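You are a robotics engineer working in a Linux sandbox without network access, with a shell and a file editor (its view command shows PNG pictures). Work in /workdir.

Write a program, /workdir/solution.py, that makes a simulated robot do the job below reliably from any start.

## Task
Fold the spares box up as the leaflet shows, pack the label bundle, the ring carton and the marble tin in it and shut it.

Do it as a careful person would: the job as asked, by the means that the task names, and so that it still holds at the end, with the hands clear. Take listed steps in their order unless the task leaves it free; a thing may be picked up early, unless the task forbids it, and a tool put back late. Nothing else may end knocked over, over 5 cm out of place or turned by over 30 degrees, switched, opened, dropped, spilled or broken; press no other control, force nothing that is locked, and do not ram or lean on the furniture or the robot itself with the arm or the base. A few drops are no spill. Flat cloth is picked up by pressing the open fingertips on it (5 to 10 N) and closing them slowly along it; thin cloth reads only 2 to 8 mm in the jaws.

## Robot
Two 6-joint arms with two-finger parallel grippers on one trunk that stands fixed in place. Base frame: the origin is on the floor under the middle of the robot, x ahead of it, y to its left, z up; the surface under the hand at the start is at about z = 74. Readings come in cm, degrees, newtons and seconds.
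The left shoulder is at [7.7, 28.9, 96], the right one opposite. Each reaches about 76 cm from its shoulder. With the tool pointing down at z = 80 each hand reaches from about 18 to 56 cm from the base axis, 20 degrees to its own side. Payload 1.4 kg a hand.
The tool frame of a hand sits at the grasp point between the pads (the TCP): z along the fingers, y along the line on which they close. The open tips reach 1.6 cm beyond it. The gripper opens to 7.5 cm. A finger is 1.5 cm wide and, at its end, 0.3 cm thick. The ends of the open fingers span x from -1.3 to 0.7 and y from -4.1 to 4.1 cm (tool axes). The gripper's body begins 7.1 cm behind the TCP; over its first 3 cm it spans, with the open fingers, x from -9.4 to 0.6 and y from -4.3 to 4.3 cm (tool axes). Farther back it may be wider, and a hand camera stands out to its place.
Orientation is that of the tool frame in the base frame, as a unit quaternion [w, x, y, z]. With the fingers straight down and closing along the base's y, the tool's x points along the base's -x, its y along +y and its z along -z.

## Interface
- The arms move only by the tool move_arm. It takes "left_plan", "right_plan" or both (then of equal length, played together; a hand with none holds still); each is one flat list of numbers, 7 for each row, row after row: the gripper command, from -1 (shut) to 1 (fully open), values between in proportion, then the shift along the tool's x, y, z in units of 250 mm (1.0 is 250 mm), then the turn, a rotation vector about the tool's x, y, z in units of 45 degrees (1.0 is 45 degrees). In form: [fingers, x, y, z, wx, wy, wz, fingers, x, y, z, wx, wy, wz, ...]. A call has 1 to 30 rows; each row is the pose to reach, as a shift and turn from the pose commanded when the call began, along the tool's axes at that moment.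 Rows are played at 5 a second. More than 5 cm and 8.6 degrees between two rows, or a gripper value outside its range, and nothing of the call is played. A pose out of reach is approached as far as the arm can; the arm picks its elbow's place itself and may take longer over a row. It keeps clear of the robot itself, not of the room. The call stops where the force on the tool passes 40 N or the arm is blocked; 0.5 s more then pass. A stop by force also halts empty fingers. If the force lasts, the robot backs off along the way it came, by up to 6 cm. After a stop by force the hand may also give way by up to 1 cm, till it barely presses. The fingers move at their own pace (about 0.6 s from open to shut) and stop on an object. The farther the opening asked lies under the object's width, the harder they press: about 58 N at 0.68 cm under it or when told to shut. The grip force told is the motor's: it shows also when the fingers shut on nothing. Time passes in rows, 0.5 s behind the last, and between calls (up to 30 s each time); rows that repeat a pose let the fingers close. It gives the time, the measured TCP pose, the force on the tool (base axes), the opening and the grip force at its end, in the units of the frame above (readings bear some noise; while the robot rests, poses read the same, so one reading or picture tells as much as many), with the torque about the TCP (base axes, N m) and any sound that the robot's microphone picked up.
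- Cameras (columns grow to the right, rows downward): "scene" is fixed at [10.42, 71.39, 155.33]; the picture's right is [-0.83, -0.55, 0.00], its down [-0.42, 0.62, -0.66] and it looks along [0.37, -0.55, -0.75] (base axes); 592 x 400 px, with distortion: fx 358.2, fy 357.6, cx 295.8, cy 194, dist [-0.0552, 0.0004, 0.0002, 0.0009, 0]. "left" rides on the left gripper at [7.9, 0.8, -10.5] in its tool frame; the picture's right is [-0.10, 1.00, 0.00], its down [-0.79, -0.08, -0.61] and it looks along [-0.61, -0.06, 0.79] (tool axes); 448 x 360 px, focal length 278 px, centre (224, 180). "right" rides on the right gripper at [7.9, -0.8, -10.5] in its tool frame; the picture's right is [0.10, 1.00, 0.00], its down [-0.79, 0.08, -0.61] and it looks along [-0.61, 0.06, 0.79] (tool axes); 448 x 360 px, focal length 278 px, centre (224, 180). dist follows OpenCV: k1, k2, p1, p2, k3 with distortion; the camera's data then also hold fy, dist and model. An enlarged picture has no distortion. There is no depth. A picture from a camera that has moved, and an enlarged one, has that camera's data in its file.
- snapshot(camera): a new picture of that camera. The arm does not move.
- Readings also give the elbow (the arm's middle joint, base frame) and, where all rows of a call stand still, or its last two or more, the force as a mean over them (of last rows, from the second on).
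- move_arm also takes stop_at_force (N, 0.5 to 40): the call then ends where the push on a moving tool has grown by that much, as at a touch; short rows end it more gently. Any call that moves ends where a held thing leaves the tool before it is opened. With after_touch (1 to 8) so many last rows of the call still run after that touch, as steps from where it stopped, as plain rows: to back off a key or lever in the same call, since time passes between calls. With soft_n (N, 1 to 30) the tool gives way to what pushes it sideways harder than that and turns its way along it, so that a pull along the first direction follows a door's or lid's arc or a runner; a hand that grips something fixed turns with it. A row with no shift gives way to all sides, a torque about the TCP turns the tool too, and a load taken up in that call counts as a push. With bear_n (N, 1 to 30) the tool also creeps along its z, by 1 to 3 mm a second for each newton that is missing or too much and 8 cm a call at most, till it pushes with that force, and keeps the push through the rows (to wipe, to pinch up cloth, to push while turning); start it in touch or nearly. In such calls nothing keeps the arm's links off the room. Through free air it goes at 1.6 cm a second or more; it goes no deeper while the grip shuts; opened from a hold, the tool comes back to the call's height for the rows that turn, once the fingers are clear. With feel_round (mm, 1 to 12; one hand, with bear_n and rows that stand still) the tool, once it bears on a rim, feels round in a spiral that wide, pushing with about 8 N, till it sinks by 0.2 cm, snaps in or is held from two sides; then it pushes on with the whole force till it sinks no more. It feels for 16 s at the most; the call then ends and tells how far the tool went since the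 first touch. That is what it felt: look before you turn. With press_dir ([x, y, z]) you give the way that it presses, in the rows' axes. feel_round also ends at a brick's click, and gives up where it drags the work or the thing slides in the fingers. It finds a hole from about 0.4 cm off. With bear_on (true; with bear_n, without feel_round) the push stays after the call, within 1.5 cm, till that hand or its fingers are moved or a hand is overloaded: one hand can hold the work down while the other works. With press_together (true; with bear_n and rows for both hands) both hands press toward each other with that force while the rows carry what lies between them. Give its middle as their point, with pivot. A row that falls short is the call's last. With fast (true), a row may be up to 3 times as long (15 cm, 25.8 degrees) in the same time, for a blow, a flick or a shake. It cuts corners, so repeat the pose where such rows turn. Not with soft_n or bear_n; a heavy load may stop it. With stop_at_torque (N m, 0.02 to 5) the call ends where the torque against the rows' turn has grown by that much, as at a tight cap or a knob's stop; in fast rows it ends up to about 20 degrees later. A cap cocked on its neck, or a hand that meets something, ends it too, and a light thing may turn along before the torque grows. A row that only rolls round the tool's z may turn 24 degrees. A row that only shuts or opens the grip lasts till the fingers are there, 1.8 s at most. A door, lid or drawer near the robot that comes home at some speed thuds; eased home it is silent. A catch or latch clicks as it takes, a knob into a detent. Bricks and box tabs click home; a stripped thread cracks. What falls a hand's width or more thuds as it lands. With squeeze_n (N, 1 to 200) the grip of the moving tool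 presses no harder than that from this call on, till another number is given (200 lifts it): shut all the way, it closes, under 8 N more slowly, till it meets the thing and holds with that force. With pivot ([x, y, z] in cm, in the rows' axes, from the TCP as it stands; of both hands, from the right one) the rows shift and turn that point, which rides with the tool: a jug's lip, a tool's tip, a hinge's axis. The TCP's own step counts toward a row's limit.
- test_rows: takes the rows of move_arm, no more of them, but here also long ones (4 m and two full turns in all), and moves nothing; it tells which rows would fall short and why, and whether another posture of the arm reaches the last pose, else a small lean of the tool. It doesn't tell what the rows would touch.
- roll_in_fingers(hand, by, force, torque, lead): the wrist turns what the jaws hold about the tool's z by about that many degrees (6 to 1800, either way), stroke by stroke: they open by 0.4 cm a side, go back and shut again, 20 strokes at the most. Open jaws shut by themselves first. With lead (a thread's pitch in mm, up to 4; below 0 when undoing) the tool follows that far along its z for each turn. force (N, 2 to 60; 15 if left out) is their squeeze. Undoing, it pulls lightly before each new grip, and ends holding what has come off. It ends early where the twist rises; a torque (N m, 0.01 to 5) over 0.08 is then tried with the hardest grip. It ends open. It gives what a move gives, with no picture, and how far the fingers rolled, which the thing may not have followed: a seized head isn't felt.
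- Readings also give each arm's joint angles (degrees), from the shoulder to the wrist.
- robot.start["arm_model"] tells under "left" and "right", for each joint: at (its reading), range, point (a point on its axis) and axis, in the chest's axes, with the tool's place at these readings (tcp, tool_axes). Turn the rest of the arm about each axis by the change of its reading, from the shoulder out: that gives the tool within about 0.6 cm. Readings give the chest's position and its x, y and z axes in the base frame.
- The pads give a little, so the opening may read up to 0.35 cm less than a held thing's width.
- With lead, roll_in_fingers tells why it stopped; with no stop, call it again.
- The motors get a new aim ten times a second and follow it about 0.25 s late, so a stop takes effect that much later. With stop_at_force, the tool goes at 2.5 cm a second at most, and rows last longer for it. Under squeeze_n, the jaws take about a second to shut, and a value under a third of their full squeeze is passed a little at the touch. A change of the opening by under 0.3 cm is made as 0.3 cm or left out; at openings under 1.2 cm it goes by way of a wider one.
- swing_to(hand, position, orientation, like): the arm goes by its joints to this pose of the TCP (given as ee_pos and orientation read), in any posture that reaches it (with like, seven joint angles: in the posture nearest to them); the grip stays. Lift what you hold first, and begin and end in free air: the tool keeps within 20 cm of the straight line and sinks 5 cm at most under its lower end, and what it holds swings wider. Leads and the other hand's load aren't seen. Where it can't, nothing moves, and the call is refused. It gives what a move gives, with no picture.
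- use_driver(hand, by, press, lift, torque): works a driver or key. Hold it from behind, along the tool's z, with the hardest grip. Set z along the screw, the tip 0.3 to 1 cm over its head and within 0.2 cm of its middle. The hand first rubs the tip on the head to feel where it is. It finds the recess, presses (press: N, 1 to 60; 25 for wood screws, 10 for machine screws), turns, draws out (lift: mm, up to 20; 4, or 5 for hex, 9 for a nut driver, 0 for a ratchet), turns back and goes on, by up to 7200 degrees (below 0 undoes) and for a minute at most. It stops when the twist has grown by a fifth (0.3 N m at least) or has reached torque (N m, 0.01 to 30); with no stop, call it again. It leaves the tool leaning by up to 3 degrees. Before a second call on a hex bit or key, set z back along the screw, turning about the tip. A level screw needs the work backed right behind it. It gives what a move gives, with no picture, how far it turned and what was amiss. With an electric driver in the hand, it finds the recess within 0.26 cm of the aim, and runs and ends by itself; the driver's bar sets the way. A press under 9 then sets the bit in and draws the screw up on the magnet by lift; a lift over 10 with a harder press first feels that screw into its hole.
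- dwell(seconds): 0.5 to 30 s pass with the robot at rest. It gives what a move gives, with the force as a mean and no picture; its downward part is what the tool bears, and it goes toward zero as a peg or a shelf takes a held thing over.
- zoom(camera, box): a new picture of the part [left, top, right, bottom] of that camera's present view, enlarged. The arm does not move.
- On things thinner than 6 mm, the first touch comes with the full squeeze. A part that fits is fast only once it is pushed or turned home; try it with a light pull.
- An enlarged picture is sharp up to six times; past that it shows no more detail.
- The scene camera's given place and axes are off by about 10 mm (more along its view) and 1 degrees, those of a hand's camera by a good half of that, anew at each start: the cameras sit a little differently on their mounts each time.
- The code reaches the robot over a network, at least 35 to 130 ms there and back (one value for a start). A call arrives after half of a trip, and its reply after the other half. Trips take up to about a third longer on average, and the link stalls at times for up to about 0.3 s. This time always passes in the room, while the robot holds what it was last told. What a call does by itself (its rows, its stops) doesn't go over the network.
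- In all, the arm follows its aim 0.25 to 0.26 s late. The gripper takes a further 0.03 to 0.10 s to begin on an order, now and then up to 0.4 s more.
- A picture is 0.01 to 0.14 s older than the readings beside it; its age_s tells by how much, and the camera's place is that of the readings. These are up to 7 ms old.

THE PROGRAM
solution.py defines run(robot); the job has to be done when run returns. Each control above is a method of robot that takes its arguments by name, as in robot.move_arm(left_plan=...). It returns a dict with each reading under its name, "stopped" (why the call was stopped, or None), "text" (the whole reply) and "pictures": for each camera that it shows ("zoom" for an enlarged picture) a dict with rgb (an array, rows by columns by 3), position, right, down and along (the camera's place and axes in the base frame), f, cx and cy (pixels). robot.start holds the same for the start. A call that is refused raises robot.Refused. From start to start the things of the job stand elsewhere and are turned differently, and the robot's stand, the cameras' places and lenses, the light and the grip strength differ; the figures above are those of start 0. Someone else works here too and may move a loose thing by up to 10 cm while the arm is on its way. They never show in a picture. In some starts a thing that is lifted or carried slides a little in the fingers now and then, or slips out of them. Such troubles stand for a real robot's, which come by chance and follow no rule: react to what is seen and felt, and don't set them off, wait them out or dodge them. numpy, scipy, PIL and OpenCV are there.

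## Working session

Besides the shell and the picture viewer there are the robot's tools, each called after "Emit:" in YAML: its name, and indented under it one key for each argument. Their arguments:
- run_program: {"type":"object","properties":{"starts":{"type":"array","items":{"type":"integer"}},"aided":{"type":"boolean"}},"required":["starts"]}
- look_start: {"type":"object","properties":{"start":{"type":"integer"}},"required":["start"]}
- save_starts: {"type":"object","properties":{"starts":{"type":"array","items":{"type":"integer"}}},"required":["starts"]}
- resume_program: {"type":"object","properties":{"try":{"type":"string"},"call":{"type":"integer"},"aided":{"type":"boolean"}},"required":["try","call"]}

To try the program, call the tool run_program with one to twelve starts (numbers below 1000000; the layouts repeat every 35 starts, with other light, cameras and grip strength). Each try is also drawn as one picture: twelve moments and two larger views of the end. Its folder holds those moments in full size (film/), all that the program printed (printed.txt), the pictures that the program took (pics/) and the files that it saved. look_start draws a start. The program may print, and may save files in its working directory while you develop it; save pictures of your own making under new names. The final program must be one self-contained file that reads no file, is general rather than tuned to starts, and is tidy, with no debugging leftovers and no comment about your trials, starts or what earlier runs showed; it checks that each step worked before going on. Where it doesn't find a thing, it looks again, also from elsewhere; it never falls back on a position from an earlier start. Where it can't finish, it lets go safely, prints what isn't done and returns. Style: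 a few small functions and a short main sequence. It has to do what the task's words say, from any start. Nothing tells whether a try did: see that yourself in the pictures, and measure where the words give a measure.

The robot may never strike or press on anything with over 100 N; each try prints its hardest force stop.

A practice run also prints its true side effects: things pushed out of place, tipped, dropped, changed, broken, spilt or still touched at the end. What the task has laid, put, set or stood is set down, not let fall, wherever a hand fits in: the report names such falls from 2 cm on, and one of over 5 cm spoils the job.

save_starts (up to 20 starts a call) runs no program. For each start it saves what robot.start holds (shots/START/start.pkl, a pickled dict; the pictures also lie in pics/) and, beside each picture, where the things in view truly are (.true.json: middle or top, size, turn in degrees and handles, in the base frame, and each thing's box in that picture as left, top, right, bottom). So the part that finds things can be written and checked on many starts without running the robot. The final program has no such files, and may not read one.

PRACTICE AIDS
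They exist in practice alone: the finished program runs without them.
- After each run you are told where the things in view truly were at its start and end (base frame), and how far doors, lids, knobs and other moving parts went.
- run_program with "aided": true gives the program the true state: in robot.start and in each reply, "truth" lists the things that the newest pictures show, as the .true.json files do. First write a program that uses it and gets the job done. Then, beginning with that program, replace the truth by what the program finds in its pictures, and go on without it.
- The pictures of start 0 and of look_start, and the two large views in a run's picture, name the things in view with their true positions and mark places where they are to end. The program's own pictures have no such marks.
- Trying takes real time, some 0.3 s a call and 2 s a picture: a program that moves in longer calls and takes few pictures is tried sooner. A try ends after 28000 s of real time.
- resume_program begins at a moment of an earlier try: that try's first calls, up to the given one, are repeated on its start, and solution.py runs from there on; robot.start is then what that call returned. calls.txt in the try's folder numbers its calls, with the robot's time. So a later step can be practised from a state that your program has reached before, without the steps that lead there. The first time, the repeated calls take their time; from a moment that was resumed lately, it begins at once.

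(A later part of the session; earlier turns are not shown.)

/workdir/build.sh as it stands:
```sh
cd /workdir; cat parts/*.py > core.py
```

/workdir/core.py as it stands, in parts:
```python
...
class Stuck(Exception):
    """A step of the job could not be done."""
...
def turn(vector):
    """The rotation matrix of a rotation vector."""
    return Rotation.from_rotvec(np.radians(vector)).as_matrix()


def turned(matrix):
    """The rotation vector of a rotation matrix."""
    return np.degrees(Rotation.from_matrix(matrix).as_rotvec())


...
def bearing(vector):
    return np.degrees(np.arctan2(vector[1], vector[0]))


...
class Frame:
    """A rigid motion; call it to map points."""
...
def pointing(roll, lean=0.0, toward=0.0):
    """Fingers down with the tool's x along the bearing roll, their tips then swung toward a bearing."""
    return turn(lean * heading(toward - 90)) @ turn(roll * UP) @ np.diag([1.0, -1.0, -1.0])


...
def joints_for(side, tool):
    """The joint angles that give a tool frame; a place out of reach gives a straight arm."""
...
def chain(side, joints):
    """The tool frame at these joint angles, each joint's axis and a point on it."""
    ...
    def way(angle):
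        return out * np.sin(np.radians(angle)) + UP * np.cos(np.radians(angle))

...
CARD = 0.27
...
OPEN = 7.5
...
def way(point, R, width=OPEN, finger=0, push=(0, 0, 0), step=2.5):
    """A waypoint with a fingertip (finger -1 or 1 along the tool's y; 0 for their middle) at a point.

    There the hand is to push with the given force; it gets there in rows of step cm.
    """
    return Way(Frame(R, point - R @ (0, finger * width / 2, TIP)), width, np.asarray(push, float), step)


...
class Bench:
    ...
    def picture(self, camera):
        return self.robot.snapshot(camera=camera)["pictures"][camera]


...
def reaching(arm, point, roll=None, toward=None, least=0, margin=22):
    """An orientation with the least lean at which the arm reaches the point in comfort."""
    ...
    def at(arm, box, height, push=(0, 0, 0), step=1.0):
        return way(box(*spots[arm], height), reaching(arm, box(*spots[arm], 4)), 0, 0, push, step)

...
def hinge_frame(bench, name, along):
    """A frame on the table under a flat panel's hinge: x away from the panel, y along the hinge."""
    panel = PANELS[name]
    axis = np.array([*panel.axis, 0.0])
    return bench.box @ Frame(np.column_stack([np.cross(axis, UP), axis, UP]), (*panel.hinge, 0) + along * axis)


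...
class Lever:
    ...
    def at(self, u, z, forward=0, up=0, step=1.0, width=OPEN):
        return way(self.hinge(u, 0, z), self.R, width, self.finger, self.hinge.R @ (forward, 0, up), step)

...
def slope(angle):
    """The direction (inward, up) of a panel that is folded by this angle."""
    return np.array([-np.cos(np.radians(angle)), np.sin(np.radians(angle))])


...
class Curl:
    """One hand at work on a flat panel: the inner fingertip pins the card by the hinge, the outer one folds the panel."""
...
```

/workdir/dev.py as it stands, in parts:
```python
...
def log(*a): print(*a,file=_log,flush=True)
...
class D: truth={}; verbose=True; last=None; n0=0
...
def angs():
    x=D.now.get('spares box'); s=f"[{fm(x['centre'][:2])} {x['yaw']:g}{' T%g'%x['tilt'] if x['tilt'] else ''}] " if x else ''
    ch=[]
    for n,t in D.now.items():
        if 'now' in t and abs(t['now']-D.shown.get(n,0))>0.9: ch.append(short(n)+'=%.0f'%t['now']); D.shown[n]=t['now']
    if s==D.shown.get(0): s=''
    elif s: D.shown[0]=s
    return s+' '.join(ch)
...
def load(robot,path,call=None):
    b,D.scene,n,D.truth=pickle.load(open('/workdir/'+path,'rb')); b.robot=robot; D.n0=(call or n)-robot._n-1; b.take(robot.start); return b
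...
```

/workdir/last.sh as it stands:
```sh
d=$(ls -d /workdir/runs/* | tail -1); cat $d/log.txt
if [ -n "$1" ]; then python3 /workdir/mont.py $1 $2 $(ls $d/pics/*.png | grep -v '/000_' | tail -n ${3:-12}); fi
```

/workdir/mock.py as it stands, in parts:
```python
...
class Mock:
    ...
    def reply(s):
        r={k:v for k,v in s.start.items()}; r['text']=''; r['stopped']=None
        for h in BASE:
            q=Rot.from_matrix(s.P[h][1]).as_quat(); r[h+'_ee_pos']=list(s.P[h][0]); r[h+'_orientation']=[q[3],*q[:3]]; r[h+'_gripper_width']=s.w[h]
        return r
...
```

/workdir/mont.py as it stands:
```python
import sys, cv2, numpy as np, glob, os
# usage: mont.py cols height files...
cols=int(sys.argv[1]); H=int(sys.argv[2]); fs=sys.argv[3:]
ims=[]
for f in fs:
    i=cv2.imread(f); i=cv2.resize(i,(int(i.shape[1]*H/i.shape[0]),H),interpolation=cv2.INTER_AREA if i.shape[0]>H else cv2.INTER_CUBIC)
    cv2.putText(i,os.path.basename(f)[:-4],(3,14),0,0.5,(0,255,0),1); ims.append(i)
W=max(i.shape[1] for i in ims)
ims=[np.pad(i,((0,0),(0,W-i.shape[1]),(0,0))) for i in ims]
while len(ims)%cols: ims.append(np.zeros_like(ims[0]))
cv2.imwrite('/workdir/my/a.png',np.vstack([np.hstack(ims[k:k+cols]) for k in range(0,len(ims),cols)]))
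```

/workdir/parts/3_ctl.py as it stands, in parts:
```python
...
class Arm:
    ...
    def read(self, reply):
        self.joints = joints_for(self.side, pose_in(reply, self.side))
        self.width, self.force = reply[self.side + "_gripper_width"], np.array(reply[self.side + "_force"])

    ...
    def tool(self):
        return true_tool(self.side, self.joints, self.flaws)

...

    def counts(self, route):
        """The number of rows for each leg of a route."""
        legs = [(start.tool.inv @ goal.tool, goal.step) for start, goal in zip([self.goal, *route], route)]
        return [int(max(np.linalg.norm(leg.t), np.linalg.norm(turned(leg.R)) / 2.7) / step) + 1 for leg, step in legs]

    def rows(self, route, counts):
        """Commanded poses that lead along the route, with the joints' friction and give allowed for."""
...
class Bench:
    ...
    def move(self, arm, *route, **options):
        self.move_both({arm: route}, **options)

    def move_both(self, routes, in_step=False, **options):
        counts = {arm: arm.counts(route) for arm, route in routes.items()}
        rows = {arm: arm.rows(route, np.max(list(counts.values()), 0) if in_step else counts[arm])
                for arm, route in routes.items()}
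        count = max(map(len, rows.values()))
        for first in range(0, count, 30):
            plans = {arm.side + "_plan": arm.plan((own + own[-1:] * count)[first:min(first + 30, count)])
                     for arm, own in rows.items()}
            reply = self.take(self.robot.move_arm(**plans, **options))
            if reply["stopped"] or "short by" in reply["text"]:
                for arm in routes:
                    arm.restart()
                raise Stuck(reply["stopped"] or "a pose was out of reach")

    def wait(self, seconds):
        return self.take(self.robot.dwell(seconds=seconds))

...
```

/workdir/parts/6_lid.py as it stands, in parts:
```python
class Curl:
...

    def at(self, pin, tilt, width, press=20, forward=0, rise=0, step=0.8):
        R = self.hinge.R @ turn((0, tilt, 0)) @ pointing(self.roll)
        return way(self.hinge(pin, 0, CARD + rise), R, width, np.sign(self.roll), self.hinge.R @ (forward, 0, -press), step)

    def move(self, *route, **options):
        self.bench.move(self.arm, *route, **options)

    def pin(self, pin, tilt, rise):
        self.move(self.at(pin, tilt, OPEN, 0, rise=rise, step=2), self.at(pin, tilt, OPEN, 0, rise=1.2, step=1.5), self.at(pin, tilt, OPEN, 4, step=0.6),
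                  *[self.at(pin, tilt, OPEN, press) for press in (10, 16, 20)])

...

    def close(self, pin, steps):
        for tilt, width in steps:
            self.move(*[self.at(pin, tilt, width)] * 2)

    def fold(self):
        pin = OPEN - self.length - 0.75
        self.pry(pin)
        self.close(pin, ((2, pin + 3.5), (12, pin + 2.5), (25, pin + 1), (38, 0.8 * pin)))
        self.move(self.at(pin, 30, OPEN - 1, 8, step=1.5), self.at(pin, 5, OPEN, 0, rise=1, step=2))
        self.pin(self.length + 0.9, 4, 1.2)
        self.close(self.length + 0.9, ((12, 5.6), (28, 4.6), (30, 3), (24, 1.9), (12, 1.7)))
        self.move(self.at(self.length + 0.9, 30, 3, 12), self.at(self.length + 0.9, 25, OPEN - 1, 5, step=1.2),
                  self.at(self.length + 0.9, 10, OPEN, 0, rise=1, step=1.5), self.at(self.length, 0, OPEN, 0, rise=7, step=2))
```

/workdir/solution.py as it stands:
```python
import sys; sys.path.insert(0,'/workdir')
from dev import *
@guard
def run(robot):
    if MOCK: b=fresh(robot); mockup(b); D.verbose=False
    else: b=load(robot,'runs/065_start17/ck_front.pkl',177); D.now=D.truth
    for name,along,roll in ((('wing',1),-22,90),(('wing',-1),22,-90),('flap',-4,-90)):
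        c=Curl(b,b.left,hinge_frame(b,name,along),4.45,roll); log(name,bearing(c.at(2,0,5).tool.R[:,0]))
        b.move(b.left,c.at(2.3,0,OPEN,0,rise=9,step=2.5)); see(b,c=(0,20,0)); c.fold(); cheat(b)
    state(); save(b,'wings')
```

```bash
cd /workdir && cat dev.py && ./last.sh 4 300 12
```

```text
import sys,pickle,numpy as np,cv2,traceback,time
import core; from core import *
np.set_printoptions(precision=2,suppress=True,linewidth=200)
_log=open('log.txt','w')
def log(*a): print(*a,file=_log,flush=True)
def fm(v): return ','.join('%.1f'%x for x in v)
class D: truth={}; verbose=True; last=None; n0=0
def short(n): return ''.join(w[0] for w in n.split())+('d' if n=='lid' else '')
def tru(r):
    T={t['name'].replace('spares box ',''):t for t in r.get('truth',[])}
    if T: D.now=T; D.truth.update(T)
def angs():
    x=D.now.get('spares box'); s=f"[{fm(x['centre'][:2])} {x['yaw']:g}{' T%g'%x['tilt'] if x['tilt'] else ''}] " if x else ''
    ch=[]
    for n,t in D.now.items():
        if 'now' in t and abs(t['now']-D.shown.get(n,0))>0.9: ch.append(short(n)+'=%.0f'%t['now']); D.shown[n]=t['now']
    if s==D.shown.get(0): s=''
    elif s: D.shown[0]=s
    return s+' '.join(ch)
D.shown={}; D.now={}
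_take=Bench.take; _mb=Bench.move_both; _pic=Bench.picture; _wait=Bench.wait
def ideal(a):
    j=joints_for(a.side,a.goal.tool); return j-bent(j,a.flaws)
def take(b,r):
    tru(r); D.last=r; _take(b,r)
    for l in r['text'].split('\n'):
        if any(w in l.lower() for w in ('click','thud','sound','crack','heard')): log('SOUND',l[:150])
    if MOCK:
        for a in (b.left,b.right): a.joints=ideal(a)
    return r
def caller():
    f=sys._getframe(2)
    while f.f_code.co_name=='move': f=f.f_back
    return f.f_code.co_name[:9]
def mb(b,routes,**k):
    try: _mb(b,routes,**k)
    except Stuck as e: log('STUCK',str(e)[:200],[l[-110:] for l in D.last['text'].split('\n') if 'short' in l]); why(b,routes); raise
    if D.verbose and b.box is not None:
        log(D.n0+b.robot._n,caller(),*[f"{a.side[0]} {fm(b.box.inv(a.tip()))} e{fm(b.box.R.T@(a.tip()-a.goal.tool(0,0,TIP)))} F{','.join('%.0f'%v for v in b.box.R.T@a.force)} w{a.width:.1f}" for a in routes],angs())
D.rows={}; _plan=Arm.plan
def plan(a,rows): D.rows[a.side]=rows; return _plan(a,rows)
Arm.plan=plan
def why(b,routes):
    import re,coll; m=re.search(r'\(row (\d+): the arm would meet',D.last['text'])
    if not m: return
    P={a.side:(D.rows[a.side][int(m.group(1))-1] if a in routes else D.rows[a.side][-1])[0] for a in (b.left,b.right)}
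    log('model gap',coll.dist(*[coll.parts(h,P[h].t,P[h].R,7.5) for h in P]),*[h[0]+' '+fm(P[h].t)+' j'+fm(joints_for(h,P[h])) for h in P])
def pic(b,c):
    r=b.robot.snapshot(camera=c); tru(r); p=r['pictures'][c]
    D.pics.append(dict(cam=c,pic=p,camera=getattr(b,c).camera if c!='scene' else None,box=b.box,angles=dict(b.angles),truth=dict(D.now),n=D.n0+b.robot._n,hands={a.side:(a.tool,a.width) for a in (b.left,b.right)})); return p
def wait(b,s):
    r=_wait(b,s)
    if D.verbose: log('wait',angs())
    return r
D.pics=[]
Bench.take=take; Bench.move_both=mb; Bench.picture=pic; Bench.wait=wait
def see(b,tag='',c=(0,0,3),r=20):
    p=D.scene; Y=stated_camera(p).inv(b.box(*c)); u,v=pixels(p,Y); w=p['f']*r/Y[2]
    x=b.robot.zoom(camera='scene',box=[int(max(0,u-w)),int(max(0,v-w*.67)),int(min(592,u+w)),int(min(400,v+w*.67))]); tru(x)
    if not MOCK: D.pics.append(dict(cam='zoom',pic=x['pictures']['zoom'],box=b.box,angles=dict(b.angles),truth=dict(D.truth),n=D.n0+b.robot._n,hands={a.side:(a.tool,a.width) for a in (b.left,b.right)}))
    log('see',tag,angs())
def state(tag=''): log(tag,{short(n):round(t['now']) for n,t in D.truth.items() if abs(t.get('now',0))>.9})
def save(b,tag):
    r=b.robot; b.robot=None; n=D.n0+r._n; pickle.dump((b,D.scene,n,D.truth),open(f'ck_{tag}.pkl','wb')); b.robot=r; log('CK',tag,n)
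def load(robot,path,call=None):
    b,D.scene,n,D.truth=pickle.load(open('/workdir/'+path,'rb')); b.robot=robot; D.n0=(call or n)-robot._n-1; b.take(robot.start); return b
def fresh(robot):
    D.scene=robot.start['pictures']['scene']; tru(robot.start); return Bench(robot)
def truebox(b):
    t=D.truth['spares box']; return on_table(*t['centre'][:2],t['yaw'])
def guard(f):
    def run(robot):
        try: f(robot)
        except Exception: log(*[f'{f.name}:{f.lineno}' for f in traceback.extract_tb(sys.exc_info()[2])][1:],repr(sys.exc_info()[1])[:200])
        pickle.dump(D.pics,open('pics.pkl','wb'))
    return run
def mockup(b):
    import os
    b.box=on_table(float(os.environ.get('XC',37.5)),float(os.environ.get('YC',15)),0); park(b,b.left,b.right)
    if not os.environ.get('FF'): core.STIFFNESS[:]=1e9
MOCK=sys.argv[0].endswith('mock.py')

NAMES={'front wall':'front','wall top':'top','inner wall':'inner','back wall':'back','lid':'lid'}
def tname(n):
    w=n.split(); sg=-1 if 'left' in w else 1
    if 'side' in w: return ('side',sg)
    if 'ear' in w: return ('ear',sg,-1 if 'front' in w else 1)
    if 'wing' in w: return ('wing',sg)
    if 'flap' in w: return 'flap'
    return NAMES.get(n)
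def tangles(T=None): return {tname(n):t['now'] for n,t in (T or D.truth).items() if 'now' in t and tname(n)}
def cheat(b,tag=''):
    if MOCK: return
    see(b,tag)
    if not hasattr(b,'off'): b.off=b.box@truebox(b).inv; log('off',fm(b.box.t-truebox(b).t),b.box.yaw-truebox(b).yaw)
    b.box=b.off@truebox(b); b.angles=tangles()
('wing', 1) -88.75227697227268
STUCK a pose was out of reach ['ar as the arm can: row 14 (row 14: joint 6 at its end (1 is at the shoulder); short by 0.3 cm and 7.0 degrees)']
run:9 move:483 mb:36 move_both:497 Stuck('a pose was out of reach')
```

```bash
cd /workdir && python3 - <<'E'
p='parts/3_ctl.py'; s=open(p).read()
s=s.replace('''    def counts(self, route):''','''    def unwound(self, route):
        """The route with a waypoint halfway through each big turn, so that the wrist goes the way round that it can."""
        ways = []
        for start, goal in zip([self.goal, *route], route):
            if np.linalg.norm(turned(start.tool.R.T @ goal.tool.R)) > 100:
                halfway = chain(self.side, (joints_for(self.side, start.tool) + joints_for(self.side, goal.tool)) / 2)[0]
                ways.append(goal._replace(tool=Frame(halfway.R, (start.tool.t + goal.tool.t) / 2)))
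            ways.append(goal)
        return ways

    def counts(self, route):''')
s=s.replace('''        self.move_both({arm: route}, **options)
''','''        return self.move_both({arm: arm.unwound(route)}, **options)
''')
s=s.replace('''        count = max(map(len, rows.values()))
''','''        count, told = max(map(len, rows.values())), ""
''')
s=s.replace('''                raise Stuck(reply["stopped"] or "a pose was out of reach")
''','''                raise Stuck(reply["stopped"] or "a pose was out of reach")
            told += reply["text"]
        return told
''')
open(p,'w').write(s)
p='dev.py'; s=open(p).read()
s=s.replace("    try: _mb(b,routes,**k)","    try: told=_mb(b,routes,**k)").replace("for a in routes],angs())\n","for a in routes],angs())\n    return told\n")
open(p,'w').write(s)
E
sh build.sh; python3 mock.py 17 | tail -3; cat parts/4_cal.py
```

```text
start 17 calls 61
# ---------------------------------------------------------------- finding the blank and gauging the arms

FINGERTIPS = np.array([[0.55, -3.97, 1.4], [0.55, 3.97, 1.4]])
PARKED = {"left": (31, 39, 91), "right": (31, -34, 91)}
GAUGE_VIEWS = {
    "left": [(50, 22, 81, 165, 30, -100), (33, 32, 81, 140, 35, 110), (31, 35, 84, 100, 25, -40), (31, 7, 84, 85, 30, -70),
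             (32, -2, 84, 125, 25, 40), (30, 15, 81, 200, 35, -140), (35, 18, 81, 245, 25, 60), (44, 35, 87, 270, 15, 110)],
    "right": [(49, -16, 88, 245, 25, 100), (42, 1, 82, 295, 25, 130), (30, -5, 80, 320, 35, 110), (29, -8, 83, 275, 25, 70),
              (36, -13, 83, 225, 25, 60), (34, 2, 82, 240, 30, 0), (40, 14, 80, 220, 30, 100), (31, 9, 85, 155, 10, 40)],
}


def park(bench, *arms):
    """Take the hands up and then back to their own sides."""
    routes = {}
    for arm in arms:
        tool, place = arm.goal.tool, np.array(PARKED[arm.side])
        routes[arm] = [way(np.r_[tool(0, 0, TIP)[:2], max(tool.t[2], 86)], tool.R, arm.goal.width),
                       way(place, pointing(bearing(place - SHOULDER[arm.side]) + 180), step=3)]
    bench.move_both(routes)


def sight(bench, arm, picture, sweep):
    """Where the picture of the flat blank puts the arm's camera in the box frame, and how firmly; None if unclear."""
    rough, frames = aim_camera(picture, bench.box.inv @ arm.camera, sweep), folded({})
    x, information, matched = fit_edges(picture, lambda x: (nudged(rough, x), frames), [2] * 3 + [4] * 3, (14, 8, 5, 3, 3))
    if len(matched) < 60:
        return None
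    doubt = np.linalg.inv(information + 1e-3 * np.eye(6)) + np.diag([0.08] * 3 + [0.15] * 3) ** 2
    return arm.joints, nudged(rough, x), np.linalg.cholesky(np.linalg.inv(doubt)).T


def solve_flaws(bench, arm, sights, pictures, box_spread):
    """Fit the arm's flaws and the box's place to these sights; gives the number of sights that agree."""
    tips = fingertip_pixels(pictures) if len(pictures) > 5 else None
    spread = np.r_[FLAW_SPREAD, box_spread * np.array([1, 1, 2])]

    def box_at(x):
        return on_table(*(bench.box.t[:2] + x[16:18]), bench.box.yaw + x[18])

    def misses(x):
        mount, parts = nudged(arm.mount, x[6:12]), []
        for joints, seen, weight in sights:
            camera = box_at(x).inv @ true_tool(arm.side, joints, x) @ mount
            parts.append(weight @ np.r_[camera.t - seen.t, turned(camera.R @ seen.R.T)])
        if tips is not None:
            parts.append(1.5 * (pixels(pictures[0], mount.inv(FINGERTIPS)) - tips).ravel())
        return np.concatenate(parts + [x / spread])

    x = np.r_[arm.flaws, 0, 0, 0]
    for loss in ("soft_l1", "cauchy"):
        x = least_squares(misses, x, loss=loss, f_scale=1.5, x_scale=spread, ftol=1e-3).x
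    agreeing = np.sum(np.abs(misses(x)[:6 * len(sights)]).reshape(-1, 6).max(1) < 4)
    arm.flaws, bench.box = x[:16], box_at(x)
    arm.goal = arm.goal._replace(tool=arm.tool)
    return agreeing


def gauge(bench, arm, box_spread):
    """Look at the flat blank from many sides to learn where the hand truly is."""
    sights, pictures = [], []
    for view in GAUGE_VIEWS[arm.side]:
        bench.move(arm, way(np.array(view[:3]), pointing(*view[3:])))
        pictures.append(bench.picture(arm.side))
        seen = sight(bench, arm, pictures[-1], 10 if len(sights) < 3 else 5)
        if seen:
            sights.append(seen)
            agreeing = solve_flaws(bench, arm, sights, pictures, box_spread)
    if len(sights) < 5 or agreeing < 5:
        raise Stuck(f"the {arm.side} hand's camera doesn't make out the blank")


def reaching(arm, point, roll=None, toward=None, least=0, margin=22):
    """An orientation with the least lean at which the arm reaches the point in comfort."""
    outward = bearing(point - SHOULDER[arm.side])
    for lean in range(least, 50, 3):
        R = pointing(outward + 180 if roll is None else roll, lean, outward if toward is None else toward)
        if joints_for(arm.side, Frame(t=-arm.flaws[12:15]) @ way(point, R).tool)[2] > LOWEST[2] + margin:
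            break
    return R


def view_blank(bench, arm, box_spread=2.5):
    """Look down on the flat blank; tells whether it lies about where expected."""
    point = bench.box(-3, 9, 17) if arm.side == "left" else bench.box(-3, -15, 15)
    point[0] = max(point[0], 31)
    bench.move(arm, way(point, reaching(arm, point, margin=35), step=3))
    picture = bench.picture(arm.side)
    seen = sight(bench, arm, picture, 10)
    return seen is not None and solve_flaws(bench, arm, [seen], [picture], box_spread) == 1


def find_blank(bench):
    pictures = bench.robot.start["pictures"]
    for attempt in range(3):
        guesses = [search_blank(picture, stated_camera(picture)) for picture in pictures.values()]
        for bench.box, score in sorted(guesses, key=lambda guess: -guess[1]):
            if score > 0.3 and abs(bench.box.yaw) < 70 and view_blank(bench, bench.left):
                return
        bench.move(bench.left, way(np.array([34 + 5 * attempt, 26 - 12 * attempt, 96]), pointing(180)))
        pictures = {camera: bench.picture(camera) for camera in ("scene", "left")}
    raise Stuck("the box's blank wasn't found")


def slide(bench, spots, target, press=7):
    """Slide the card to a new place under the shut fingers, which press on spots of it (box frame)."""
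    places = [bench.box.toward(target, share) for share in np.linspace(0, 1, 6)]

    def at(arm, box, height, push=(0, 0, 0), step=1.0):
        return way(box(*spots[arm], height), reaching(arm, box(*spots[arm], 4)), 0, 0, push, step)

    bench.move_both({arm: [at(arm, places[0], 8, step=3), at(arm, places[0], 2, step=2), at(arm, places[0], 0, -4 * UP, 0.7)]
                     for arm in spots})
    routes = {}
    for arm, spot in spots.items():
        level, shift = arm.tip()[2] - TABLE, target(*spot, 0) - bench.box(*spot, 0)
        push = press * (0.6 * shift / max(np.linalg.norm(shift), 1.0) - UP)
        routes[arm] = [at(arm, places[0], level, -press * UP)] + [at(arm, box, level, push) for box in places + places[-1:] * 2]
    bench.move_both(routes, in_step=True)
    bench.move_both({arm: [Way(arm.tool, 0, -2 * UP, 1), Way(Frame(t=4 * UP) @ arm.tool, 0, np.zeros(3), 1.5)] for arm in spots})
    bench.box = target


def lay_out(bench, target):
    """Bring the flat blank to where both hands can work on it."""
    for attempt in range(4):
        if np.linalg.norm((bench.box.t - target.t) * (1, 0.5, 0)) < 0.8 and abs(bench.box.yaw - target.yaw) < 2.5:
            return
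        if attempt == 0:
            park(bench, bench.left)
            view_blank(bench, bench.right, 0.1)
        slide(bench, {arm: (np.clip(1.2 * (32 - bench.box(0, y, 0)[0]), 0, 7.5), y)
                      for arm, y in ((bench.left, 18), (bench.right, -16.3))}, target)
        park(bench, bench.right)
        if not view_blank(bench, bench.left):
            raise Stuck("the blank was lost from sight")
```

Emit:
resume_program:
  try: "runs/065_start17"
  call: 177
  aided: true

```text
start 17: the program ran to its end; ended at 414 s after 6 calls; force stops 0; side effects: sp box lid is still touched; picture: runs/067_start17/film.png
truly, at the start (base frame, cm): spares box middle [37.7, 15.2, 74.1], turned -9.0 degrees; label bundle middle [38.2, -11.5, 74.9], turned -142.0 degrees; spares box inside top [37.8, 15.3, 74.3], turned -9.0 degrees; ring carton middle [27.7, -28.0, 75.0], turned -120.0 degrees; marble tin middle [27.5, -10.7, 75.0], turned -42.0 degrees; spares box back wall middle [39.4, 25.6, 74.1], turned to 0.0 degrees (shut 90.0, open 0.0); spares box left side middle [25.1, 17.2, 74.1], turned to 0.0 degrees (shut 90.0, open 0.0); spares box front wall middle [36.1, 4.7, 74.1], turned to -0.0 degrees (shut 90.0, open 0.0); spares box left back ear middle [26.7, 27.5, 74.1], turned to 0.0 degrees (shut 90.0, open 0.0); spares box wall top middle [35.6, 1.8, 74.1], turned to -0.0 degrees (shut 90.0, open 0.0); spares box right side middle [50.4, 13.2, 74.1], turned to 0.0 degrees (shut 90.0, open 0.0); spares box left front ear middle [23.4, 6.8, 74.1], turned to -0.0 degrees (shut 90.0, open 0.0); spares box inner wall middle [35.1, -1.1, 74.1], turned to 0.0 degrees (shut 90.0, open 0.0); spares box right back ear middle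 [52.0, 23.6, 74.1], turned to 0.0 degrees (shut 90.0, open 0.0); spares box right front ear middle [48.7, 2.8, 74.1], turned to -0.0 degrees (shut 90.0, open 0.0); spares box lid middle [40.9, 35.6, 74.1], turned to 0.0 degrees (shut 90.0, open 0.0)
truly, at the end (base frame, cm): spares box middle [38.5, 14.4, 74.2], turned 2.0 degrees; label bundle middle [38.2, -11.5, 74.9], turned -142.0 degrees; spares box inside top [38.4, 14.5, 74.3], turned 2.0 degrees; ring carton middle [27.7, -28.0, 75.0], turned -120.0 degrees; marble tin middle [27.5, -10.7, 75.0], turned -42.0 degrees; spares box right lid wing middle [49.6, 35.7, 74.2], turned to 0.1 degrees (shut 90.0, open 0.0); spares box lid middle [37.8, 35.0, 74.1], turned to 0.0 degrees (shut 90.0, open 0.0); spares box lid flap middle [37.6, 44.6, 74.2], turned to 0.0 degrees (shut 90.0, open 0.0); spares box right back ear middle [45.5, 22.4, 76.8], turned to 84.5 degrees (shut 90.0, open 0.0); spares box back wall middle [38.1, 25.0, 74.2], turned to -0.0 degrees (shut 90.0, open 0.0); filling nozzle middle [48.4, 53.0, 76.5], turned -90.0 degrees; filling nozzle middle [40.9, 53.0, 76.5], turned -90.0 degrees; spindle gear middle [38.9, -38.5, 77.5], turned -90.0 degrees; filling nozzle middle [33.4, 53.0, 76.5], turned -90.0 degrees; spares box left lid wing middle [26.1, 35.0, 74.2], turned to 0.0 degrees (shut 90.0, open 0.0); spares box left back ear middle [30.9, 22.1, 76.8], turned to 82.1 degrees (shut 90.0, open 0.0)
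truly, parts that move: spares box back wall turns from 90 (shut) to 0 (open) degrees: 0 at the start, 0 to 0 on the way, -0 at the end; spares box left side turns from 90 (shut) to 0 (open) degrees: 0 at the start, 0 to 89.2 on the way, 89.2 at the end; spares box front wall turns from 90 (shut) to 0 (open) degrees: -0 at the start, -0 to -0 on the way, -0 at the end; spares box left back ear turns from 90 (shut) to 0 (open) degrees: 0 at the start, 0 to 82.1 on the way, 82.1 at the end; spares box wall top turns from 90 (shut) to 0 (open) degrees: -0 at the start, -0 to -0 on the way, -0 at the end; spares box right side turns from 90 (shut) to 0 (open) degrees: 0 at the start, 0 to 89.2 on the way, 89.2 at the end; spares box left front ear turns from 90 (shut) to 0 (open) degrees: -0 at the start, -0 to -0 on the way, -0 at the end; spares box inner wall turns from 90 (shut) to 0 (open) degrees: 0 at the start, 0 to 0 on the way, 0 at the end
```

```bash
cd /workdir && ./last.sh 4 300 12
```

```text
('wing', 1) -88.75227697227268
177 run l 11.1,21.9,8.9 e-0.1,-0.1,-0.4 F2,-0,0 w7.3 [38.5,14.4 2] rbe=84 rs=89
see  
179 pin l 10.5,22.2,-0.2 e-0.6,0.2,-0.2 F-3,1,24 w7.2 
180 pry l 10.7,22.2,-0.2 e0.2,0.2,-0.3 F2,2,17 w6.3 
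181 pry l 10.0,22.3,0.3 e-0.4,0.3,-0.7 F6,0,18 w6.2 
STUCK stopped in row 9 (left hand): the arm was blocked (hand on something outside); the commanded pose is now the measured one []
run:9 fold:924 pry:915 move:901 move:493 mb:36 move_both:507 Stuck('stopped in row 9 (left hand): the arm was blocked (hand on something outside); the commanded pose is now the measured one')
```

```bash
cd /workdir && ls runs/067_start17 runs/067_start17/film; cat runs/067_start17/calls.txt | tail -8 | cut -c1-400
```

```text
runs/067_start17:
calls.txt
film
film.png
log.txt
pics
pics.pkl
printed.txt
solution.py

runs/067_start17/film:
00_398s.png
01_398s.png
02_398s.png
03_398s.png
04_398s.png
05_398s.png
06_414s.png
07_414s.png
08_414s.png
09_414s.png
10_414s.png
11_414s.png
176 397.6 s move_arm
177 397.7 s zoom
178 404.4 s move_arm
179 404.5 s zoom
180 407.3 s move_arm
181 408.9 s move_arm
182 411.5 s move_arm
183 414.4 s move_arm
```

View /workdir/runs/067_start17/film.png

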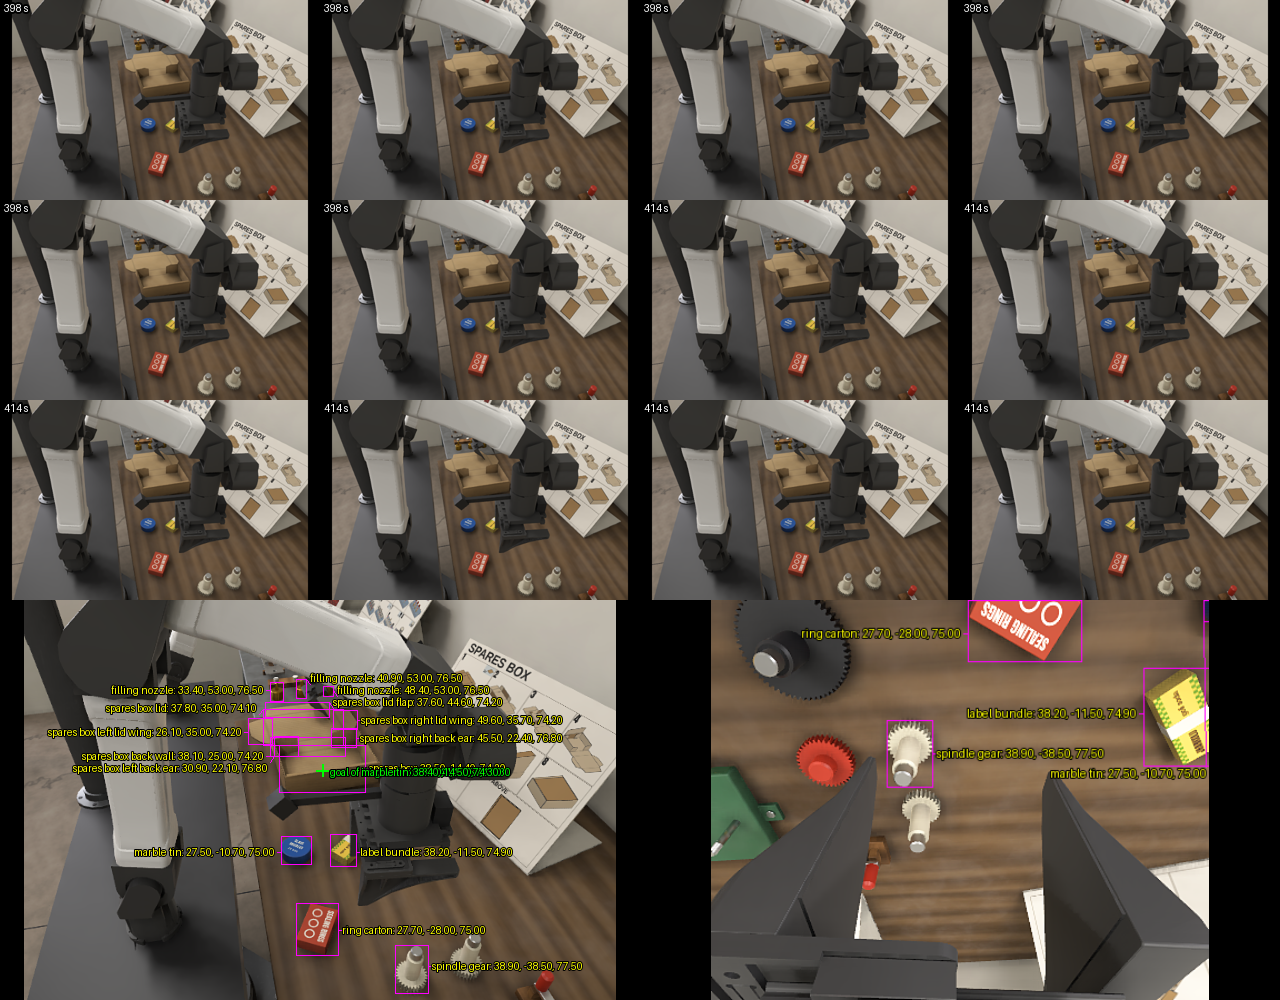

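```bash
cd /workdir && cat > t8.py <<'E'
import pickle,sys
from core import *
np.set_printoptions(precision=2,suppress=True,linewidth=200)
b=pickle.load(open('runs/065_start17/ck_front.pkl','rb'))[0]
def off(arm,w):
    a=arm.rows([w._replace(push=np.zeros(3))],[1])[-1][0]; c=arm.rows([w],[1])[-1][0]
    return np.round(c.t-a.t,1), round(np.linalg.norm(c.t-a.t),1), round(np.linalg.norm(turned(a.R.T@c.R)),1), np.round(joints_for(arm.side,c)-joints_for(arm.side,a),1)
c=Curl(b,b.left,hinge_frame(b,('wing',1),-22),4.45,90)
for t in (0,12,17,22,28): print('curl',t,*off(b.left,c.at(2.3,t,6,22,3)))
def hd(arm,spot,roll,force,width=5.0,lean=0,toward=None,brace=(0,0)):
    point, roll = b.box(*spot, CARD), b.box.yaw + roll
    R = reaching(arm, point, roll, roll + 180 if toward is None else b.box.yaw + toward, lean)
    print('hold',*off(arm,way(point,R,width,push=b.box.R@(*brace,-force))))
hd(b.left,(6,0),260,18,0,28,255,(-5,0)); hd(b.right,(-4.5,1),275,18,0,30,50,(3,0)); hd(b.left,(-2.5,1.5),230,18,0,25,285,(0,-3))
print('ridge',*off(b.left,way(b.box(0,-7.4,5.7),b.box.R@pointing(90),5,push=(0,0,-32))))
E
python3 t8.py; grep -h STUCK runs/*/log.txt | cut -c1-130 | sort | uniq -c | sort -rn | head
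```

```text
curl 0 [-6.6  0.  -5.7] 8.8 13.9 [0.1 6.8 4.  2.  5.4 0.6]
curl 12 [-9.4 -0.6 -6. ] 11.2 19.7 [0.1 6.8 4.5 7.3 6.3 1.8]
curl 17 [-10.4  -0.9  -6.3] 12.2 22.0 [0.1 6.8 4.7 9.4 6.7 2.2]
curl 22 [-11.5  -1.3  -6.3] 13.2 24.1 [ 0.1  6.8  4.8 11.4  7.   2.7]
curl 28 [-12.4  -1.6  -6.9] 14.3 26.4 [ 0.1  6.7  4.9 13.6  7.3  3.2]
hold [-6.2  3.2 -6. ] 9.2 17.0 [-0.6  5.6  3.5  3.  12.1  0.9]
hold [-3.2 -7.1 -7.4] 10.7 16.2 [-1.   6.4  3.5  6.3  1.3  0.8]
hold [-3.1  2.1 -3.4] 5.0 9.9 [-0.6  3.8  1.8  0.9  7.6  1. ]
ridge [-4.   0.7 -7.5] 8.6 10.6 [ 0.   8.6  4.5 -5.4 -7.2 -0.1]
      2 STUCK a pose was out of reach ['left hand out of reach, approached as far as the arm can: row 8 (row 8: the arm would meet the oth
      1 STUCK stopped in row 9 (left hand): the arm was blocked (hand on something outside); the commanded pose is now the measured one []
      1 STUCK a pose was out of reach ['right hand out of reach, approached as far as the arm can: row 8 (row 8: the arm would meet the ot
      1 STUCK a pose was out of reach ['right hand out of reach, approached as far as the arm can: row 19 (row 19: the arm would meet the 
      1 STUCK a pose was out of reach ['oached as far as the arm can: row 8 (row 8: the arm would meet the other arm; short by 0.5 cm and 
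      1 STUCK a pose was out of reach ['oached as far as the arm can: row 2 (row 2: the arm would meet the other arm; short by 1.8 cm and 
      1 STUCK a pose was out of reach ['left hand out of reach, approached as far as the arm can: row 30 (row 30: the arm would meet the o
      1 STUCK a pose was out of reach ['ar as the arm can: row 14 (row 14: joint 6 at its end (1 is at the shoulder); short by 0.3 cm and 
      1 STUCK a pose was out of reach ["right hand out of reach, approached as far as the arm can: row 25 (row 25: the arm would meet the 
```

```bash
cd /workdir && python3 - <<'E'
p='parts/6_lid.py'; s=open(p).read()
a=s.index('    def pin('); e=s.index('    def close(')
s=s[:a]+'''    def pin(self, pin, tilt, rise, press=18):
        self.move(self.at(pin, tilt, OPEN, 0, rise=rise, step=2), self.at(pin, tilt, OPEN, 0, rise=1.2, step=1.5), *[self.at(pin, tilt, OPEN, 3, step=0.6)] * 2)
        self.move(*[self.at(pin, tilt, OPEN, press * share) for share in (0.5, 0.8, 1)])

    def pry(self, pin):
        def on_edge(angle):
            span = (pin, 0) - self.length * slope(angle) * (1, -1)
            return self.at(pin, bearing(span), np.linalg.norm(span) - 1.5, np.interp(angle, (10, 50), (19, 14)), np.interp(angle, (10, 50), (3, -1)))

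        self.pin(pin, -3, 4)
        self.move(*[self.at(pin, -3, pin + self.length - 1.5, 18, 3)] * 6, squeeze_n=9)
        for stage in ((-2, 0, 2, 4), (6, 8, 13, 19), (26, 34, 42), (50, 58, 66, 66)):
            self.move(*map(on_edge, stage))
            self.bench.picture("left")
        self.move(self.at(pin, 40, OPEN, 10), self.at(pin, 0, OPEN, 10, step=2))

'''+s[e:]
s=s.replace('pin = OPEN - self.length - 0.75','pin = OPEN - self.length - 1.4').replace('width, press=20,','width, press=12,')
s=s.replace('''            self.move(*[self.at(pin, tilt, width)] * 2)
''','''            self.move(*[self.at(pin, tilt, width)] * 2)
            self.bench.picture("left")
''').replace('self.pin(self.length + 0.9, 4, 1.2)','self.pin(self.length + 0.9, 4, 1.2, 12)')
open(p,'w').write(s)
p='dev.py'; s=open(p).read()
s=s.replace("hands={a.side:(a.tool,a.width) for a in (b.left,b.right)})); return p","hands={a.side:(a.tool,a.width) for a in (b.left,b.right)}))\n    x=angs()\n    if x and D.verbose: log('  pic',x)\n    return p")
open(p,'w').write(s)
E
sed -i "s/for name,along,roll in .*/for name,along,roll in ((('wing',1),-22,90),):/" solution.py
sh build.sh; python3 mock.py 17 | tail -3
```

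```text
start 17 calls 37
```

Emit:
resume_program:
  try: "runs/065_start17"
  call: 177
  aided: true

```text
start 17: the program ran to its end; ended at 449 s after 37 calls; force stops 0; side effects: none; picture: runs/068_start17/film.png
truly, at the start (base frame, cm): spares box middle [37.7, 15.2, 74.1], turned -9.0 degrees; label bundle middle [38.2, -11.5, 74.9], turned -142.0 degrees; spares box inside top [37.8, 15.3, 74.3], turned -9.0 degrees; ring carton middle [27.7, -28.0, 75.0], turned -120.0 degrees; marble tin middle [27.5, -10.7, 75.0], turned -42.0 degrees; spares box back wall middle [39.4, 25.6, 74.1], turned to 0.0 degrees (shut 90.0, open 0.0); spares box left side middle [25.1, 17.2, 74.1], turned to 0.0 degrees (shut 90.0, open 0.0); spares box front wall middle [36.1, 4.7, 74.1], turned to -0.0 degrees (shut 90.0, open 0.0); spares box left back ear middle [26.7, 27.5, 74.1], turned to 0.0 degrees (shut 90.0, open 0.0); spares box wall top middle [35.6, 1.8, 74.1], turned to -0.0 degrees (shut 90.0, open 0.0); spares box right side middle [50.4, 13.2, 74.1], turned to 0.0 degrees (shut 90.0, open 0.0); spares box left front ear middle [23.4, 6.8, 74.1], turned to -0.0 degrees (shut 90.0, open 0.0); spares box inner wall middle [35.1, -1.1, 74.1], turned to 0.0 degrees (shut 90.0, open 0.0); spares box right back ear middle [52.0, 23.6, 74.1], turned to 0.0 degrees (shut 90.0, open 0.0); spares box right front ear middle [48.7, 2.8, 74.1], turned to -0.0 degrees (shut 90.0, open 0.0); spares box lid middle [40.9, 35.6, 74.1], turned to 0.0 degrees (shut 90.0, open 0.0)
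truly, at the end (base frame, cm): spares box middle [38.7, 14.5, 74.2], turned 1.0 degrees; label bundle middle [38.2, -11.5, 74.9], turned -142.0 degrees; spares box inside top [38.7, 14.7, 74.3], turned 1.0 degrees; ring carton middle [27.7, -28.0, 75.0], turned -120.0 degrees; marble tin middle [27.5, -10.7, 75.0], turned -42.0 degrees; spares box right lid wing middle [50.2, 35.6, 74.3], turned to 3.6 degrees (shut 90.0, open 0.0); spares box lid middle [38.5, 35.1, 74.1], turned to 0.0 degrees (shut 90.0, open 0.0); spares box lid flap middle [38.4, 44.7, 74.2], turned to 0.1 degrees (shut 90.0, open 0.0); spares box right back ear middle [45.9, 22.4, 76.8], turned to 84.5 degrees (shut 90.0, open 0.0); spares box back wall middle [38.6, 25.1, 74.2], turned to -0.0 degrees (shut 90.0, open 0.0); filling nozzle middle [48.4, 53.0, 76.5], turned -90.0 degrees; filling nozzle middle [40.9, 53.0, 76.5], turned -90.0 degrees; spindle gear middle [38.9, -38.5, 77.5], turned -90.0 degrees; star knob middle [57.4, 53.0, 76.3], turned -90.0 degrees; spares box left lid wing middle [26.8, 35.3, 74.2], turned to 0.0 degrees (shut 90.0, open 0.0); spares box left back ear middle [31.3, 22.4, 76.8], turned to 82.1 degrees (shut 90.0, open 0.0)
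truly, parts that move: spares box back wall turns from 90 (shut) to 0 (open) degrees: 0 at the start, 0 to 0 on the way, -0 at the end; spares box left side turns from 90 (shut) to 0 (open) degrees: 0 at the start, 0 to 89.2 on the way, 89.2 at the end; spares box front wall turns from 90 (shut) to 0 (open) degrees: -0 at the start, -0 to -0 on the way, -0 at the end; spares box left back ear turns from 90 (shut) to 0 (open) degrees: 0 at the start, 0 to 82.1 on the way, 82.1 at the end; spares box wall top turns from 90 (shut) to 0 (open) degrees: -0 at the start, -0 to -0 on the way, -0 at the end; spares box right side turns from 90 (shut) to 0 (open) degrees: 0 at the start, 0 to 89.2 on the way, 89.2 at the end; spares box left front ear turns from 90 (shut) to 0 (open) degrees: -0 at the start, -0 to -0 on the way, -0 at the end; spares box inner wall turns from 90 (shut) to 0 (open) degrees: 0 at the start, 0 to 0 on the way, 0 at the end
```

```bash
cd /workdir && ./last.sh 4 240 15
```

```text
('wing', 1) -88.75227697227268
177 run l 11.1,21.9,8.9 e-0.1,-0.1,-0.4 F2,-0,0 w7.3 [38.5,14.4 2] rbe=84 rs=89
see  
179 pin l 11.1,22.2,-0.2 e-0.7,0.2,-0.3 F-5,0,7 w7.3 
180 pin l 11.1,22.3,-0.4 e-0.7,0.3,-0.4 F-6,1,15 w7.2 
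181 pry l 10.8,22.4,-0.3 e0.5,0.4,-0.5 F7,1,13 w6.1 [38.4,14.4 2] rlw=1
182 pry l 10.5,22.4,-0.2 e0.2,0.4,-0.6 F7,1,16 w6.0 rlw=9
184 pry l 10.0,22.4,0.3 e-0.3,0.4,-0.5 F4,0,14 w4.8 [38.3,14.3 2] rlw=4
186 pry l 9.6,22.4,1.1 e-0.3,0.4,-0.3 F2,1,12 w4.4 [38.4,14.3 2] lbe=82
188 pry l 8.9,22.1,1.7 e-0.4,0.1,-0.0 F-4,1,20 w4.0 
190 pry l 12.2,22.3,-0.2 e0.4,0.3,-0.5 F-1,1,9 w7.5 [38.4,14.4 2] 
191 close l 11.3,22.5,0.0 e0.7,0.5,-0.4 F4,1,9 w5.9 
193 close l 10.5,22.4,0.4 e0.4,0.4,-0.3 F4,1,8 w4.2 [38.5,14.4 1] 
195 close l 9.5,22.4,0.5 e0.2,0.4,-0.3 F3,1,5 w2.5 
197 close l 8.7,22.3,0.5 e0.1,0.3,-0.2 F1,1,11 w1.4 
199 fold l 12.6,22.2,1.6 e0.8,0.2,0.0 F-4,0,1 w7.5 
200 pin l 7.4,22.1,0.0 e-0.7,0.1,-0.5 F-0,0,6 w7.5 
201 pin l 7.3,22.1,0.0 e-0.7,0.1,-0.5 F2,1,7 w7.5 
202 close l 6.4,22.1,0.4 e-0.7,0.1,-0.4 F2,0,10 w5.6 [38.6,14.4 1] 
204 close l 5.7,22.0,1.1 e-0.7,-0.0,-0.3 F1,1,12 w4.6 
206 close l 5.1,22.0,0.8 e-0.5,0.0,-0.2 F-0,0,14 w3.2 [38.7,14.4 1] 
208 close l 4.8,21.9,0.3 e-0.4,-0.1,-0.4 F-4,1,14 w1.8 [38.8,14.5 0] 
210 close l 5.0,22.0,0.1 e-0.2,-0.0,-0.4 F-2,0,11 w1.9 
212 fold l 9.7,22.3,7.5 e0.7,0.3,0.2 F-4,-1,1 w7.3 [38.7,14.5 1] 
see  
 {'ls': 89, 'fw': 90, 'lbe': 82, 'wt': 90, 'rs': 89, 'lfe': 90, 'iw': 90, 'rbe': 84, 'rfe': 90, 'rlw': 4}
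CK wings 213
```

```bash
cd /workdir && cat > parts/6_lid.py <<'E'
class Curl:
    """One hand at work on a flat panel: the inner fingertip pins the card by the hinge, the outer one folds the panel."""

    def __init__(self, bench, arm, hinge, length, roll):
        self.bench, self.arm, self.hinge, self.length, self.roll = bench, arm, hinge, length, roll

    def at(self, pin, tilt, width, press=12, forward=0, rise=0, step=0.8):
        R = self.hinge.R @ turn((0, tilt, 0)) @ pointing(self.roll)
        return way(self.hinge(pin, 0, CARD + rise), R, width, np.sign(self.roll), self.hinge.R @ (forward, 0, -press), step)

    def move(self, *route, **options):
        self.bench.move(self.arm, *route, **options)

    def pin(self, pin, tilt, press):
        self.move(self.at(pin, tilt, OPEN, 0, rise=1.2, step=1.5), *[self.at(pin, tilt, OPEN, 0, rise=-0.4, step=0.6)] * 2,
                  *[self.at(pin, tilt, OPEN, press * share) for share in (0.3, 0.6, 0.8, 1)])

    def pry(self, pin):
        """Lift the panel by the friction of the outer pad on its edge; tells whether it held."""
        def on_edge(angle):
            span = (pin, 0) - self.length * slope(angle) * (1, -1)
            press, forward = np.interp(angle, (15, 50), (20, 13)), np.interp(angle, (15, 50), (3, -1))
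            return self.at(pin, bearing(span), np.linalg.norm(span), press, forward)._replace(width=np.linalg.norm(span) - 2)

        self.pin(pin, -3.5, 20)
        self.move(*[on_edge(-5)] * 6, squeeze_n=14)
        pin = self.arm.width + 0.1 - self.length
        for squeeze, stage in ((14, (-3, -1, 1, 3, 5, 7)), (14, (10, 14, 19, 25)), (10, (33, 42, 50)), (7, (58, 66, 72, 72))):
            self.move(*map(on_edge, stage), squeeze_n=squeeze)
            self.bench.picture("left")
            if self.arm.width < self.arm.goal.width + 0.4:
                break
        held = self.arm.width > self.arm.goal.width + 0.4
        self.move(self.at(pin, 0.7 * stage[-1], OPEN, 10), self.at(pin, 0, OPEN, 10, step=2), squeeze_n=12)
        return held

    def close(self, pin, steps):
        for tilt, width in steps:
            self.move(*[self.at(pin, tilt, width)] * 2)
            self.bench.picture("left")

    def fold(self):
        pin = OPEN - self.length - 1.2
        if not any(self.pry(pin) for attempt in range(3)):
            raise Stuck("a panel of the lid can't be lifted")
        self.close(pin, ((2, pin + 3.5), (12, pin + 2.5), (25, pin + 1), (38, 0.8 * pin)))
        self.move(self.at(pin, 30, OPEN - 1, 8, step=1.5), self.at(pin, 5, OPEN, 0, rise=1, step=2))
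        self.pin(self.length + 0.9, 4, 12)
        self.close(self.length + 0.9, ((12, 5.6), (28, 4.6), (30, 3), (24, 1.9), (12, 1.7)))
        self.move(self.at(self.length + 0.9, 30, 3, 12), self.at(self.length + 0.9, 25, OPEN - 1, 5, step=1.2),
                  self.at(self.length + 0.9, 10, OPEN, 0, rise=1, step=1.5), self.at(self.length, 0, OPEN, 0, rise=7, step=2))
E
sh build.sh; python3 mock.py 17 | tail -3
```

```text
start 17 calls 18
```

Emit:
resume_program:
  try: "runs/065_start17"
  call: 177
  aided: true

```text
start 17: the program ran to its end; ended at 465 s after 44 calls; force stops 0; side effects: none; picture: runs/069_start17/film.png
truly, at the start (base frame, cm): spares box middle [37.7, 15.2, 74.1], turned -9.0 degrees; label bundle middle [38.2, -11.5, 74.9], turned -142.0 degrees; spares box inside top [37.8, 15.3, 74.3], turned -9.0 degrees; ring carton middle [27.7, -28.0, 75.0], turned -120.0 degrees; marble tin middle [27.5, -10.7, 75.0], turned -42.0 degrees; spares box back wall middle [39.4, 25.6, 74.1], turned to 0.0 degrees (shut 90.0, open 0.0); spares box left side middle [25.1, 17.2, 74.1], turned to 0.0 degrees (shut 90.0, open 0.0); spares box front wall middle [36.1, 4.7, 74.1], turned to -0.0 degrees (shut 90.0, open 0.0); spares box left back ear middle [26.7, 27.5, 74.1], turned to 0.0 degrees (shut 90.0, open 0.0); spares box wall top middle [35.6, 1.8, 74.1], turned to -0.0 degrees (shut 90.0, open 0.0); spares box right side middle [50.4, 13.2, 74.1], turned to 0.0 degrees (shut 90.0, open 0.0); spares box left front ear middle [23.4, 6.8, 74.1], turned to -0.0 degrees (shut 90.0, open 0.0); spares box inner wall middle [35.1, -1.1, 74.1], turned to 0.0 degrees (shut 90.0, open 0.0); spares box right back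 ear middle [52.0, 23.6, 74.1], turned to 0.0 degrees (shut 90.0, open 0.0); spares box right front ear middle [48.7, 2.8, 74.1], turned to -0.0 degrees (shut 90.0, open 0.0); spares box lid middle [40.9, 35.6, 74.1], turned to 0.0 degrees (shut 90.0, open 0.0)
truly, at the end (base frame, cm): spares box middle [35.8, 13.8, 74.2], turned 8.0 degrees; label bundle middle [38.2, -11.5, 74.9], turned -142.0 degrees; spares box inside top [35.8, 13.9, 74.3], turned 8.0 degrees; ring carton middle [27.7, -28.0, 75.0], turned -120.0 degrees; marble tin middle [27.5, -10.7, 75.0], turned -42.0 degrees; spares box right lid wing middle [44.2, 36.1, 75.2], turned to 30.6 degrees (shut 90.0, open 0.0); spares box right back ear middle [41.9, 22.6, 76.8], turned to 84.5 degrees (shut 90.0, open 0.0); spares box lid middle [32.9, 34.2, 74.1], turned to 0.0 degrees (shut 90.0, open 0.0); filling nozzle middle [48.4, 53.0, 76.5], turned -90.0 degrees; filling nozzle middle [40.9, 53.0, 76.5], turned -90.0 degrees; spindle gear middle [38.9, -38.5, 77.5], turned -90.0 degrees; spares box lid flap middle [31.5, 43.7, 74.2], turned to 0.1 degrees (shut 90.0, open 0.0); spares box back wall middle [34.3, 24.2, 74.2], turned to -0.0 degrees (shut 90.0, open 0.0); star knob middle [57.4, 53.0, 76.3], turned -90.0 degrees; filling nozzle middle [33.4, 53.0, 76.5], turned -90.0 degrees; big gear middle [29.4, -46.5, 77.0], turned -90.0 degrees
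truly, parts that move: spares box back wall turns from 90 (shut) to 0 (open) degrees: 0 at the start, -0.1 to 0 on the way, -0 at the end; spares box left side turns from 90 (shut) to 0 (open) degrees: 0 at the start, 0 to 89.2 on the way, 89.2 at the end; spares box front wall turns from 90 (shut) to 0 (open) degrees: -0 at the start, -0 to -0 on the way, -0 at the end; spares box left back ear turns from 90 (shut) to 0 (open) degrees: 0 at the start, 0 to 82.1 on the way, 82 at the end; spares box wall top turns from 90 (shut) to 0 (open) degrees: -0 at the start, -0 to -0 on the way, -0 at the end; spares box right side turns from 90 (shut) to 0 (open) degrees: 0 at the start, 0 to 89.2 on the way, 89.2 at the end; spares box left front ear turns from 90 (shut) to 0 (open) degrees: -0 at the start, -0 to -0 on the way, -0 at the end; spares box inner wall turns from 90 (shut) to 0 (open) degrees: 0 at the start, 0 to 0 on the way, 0 at the end
```

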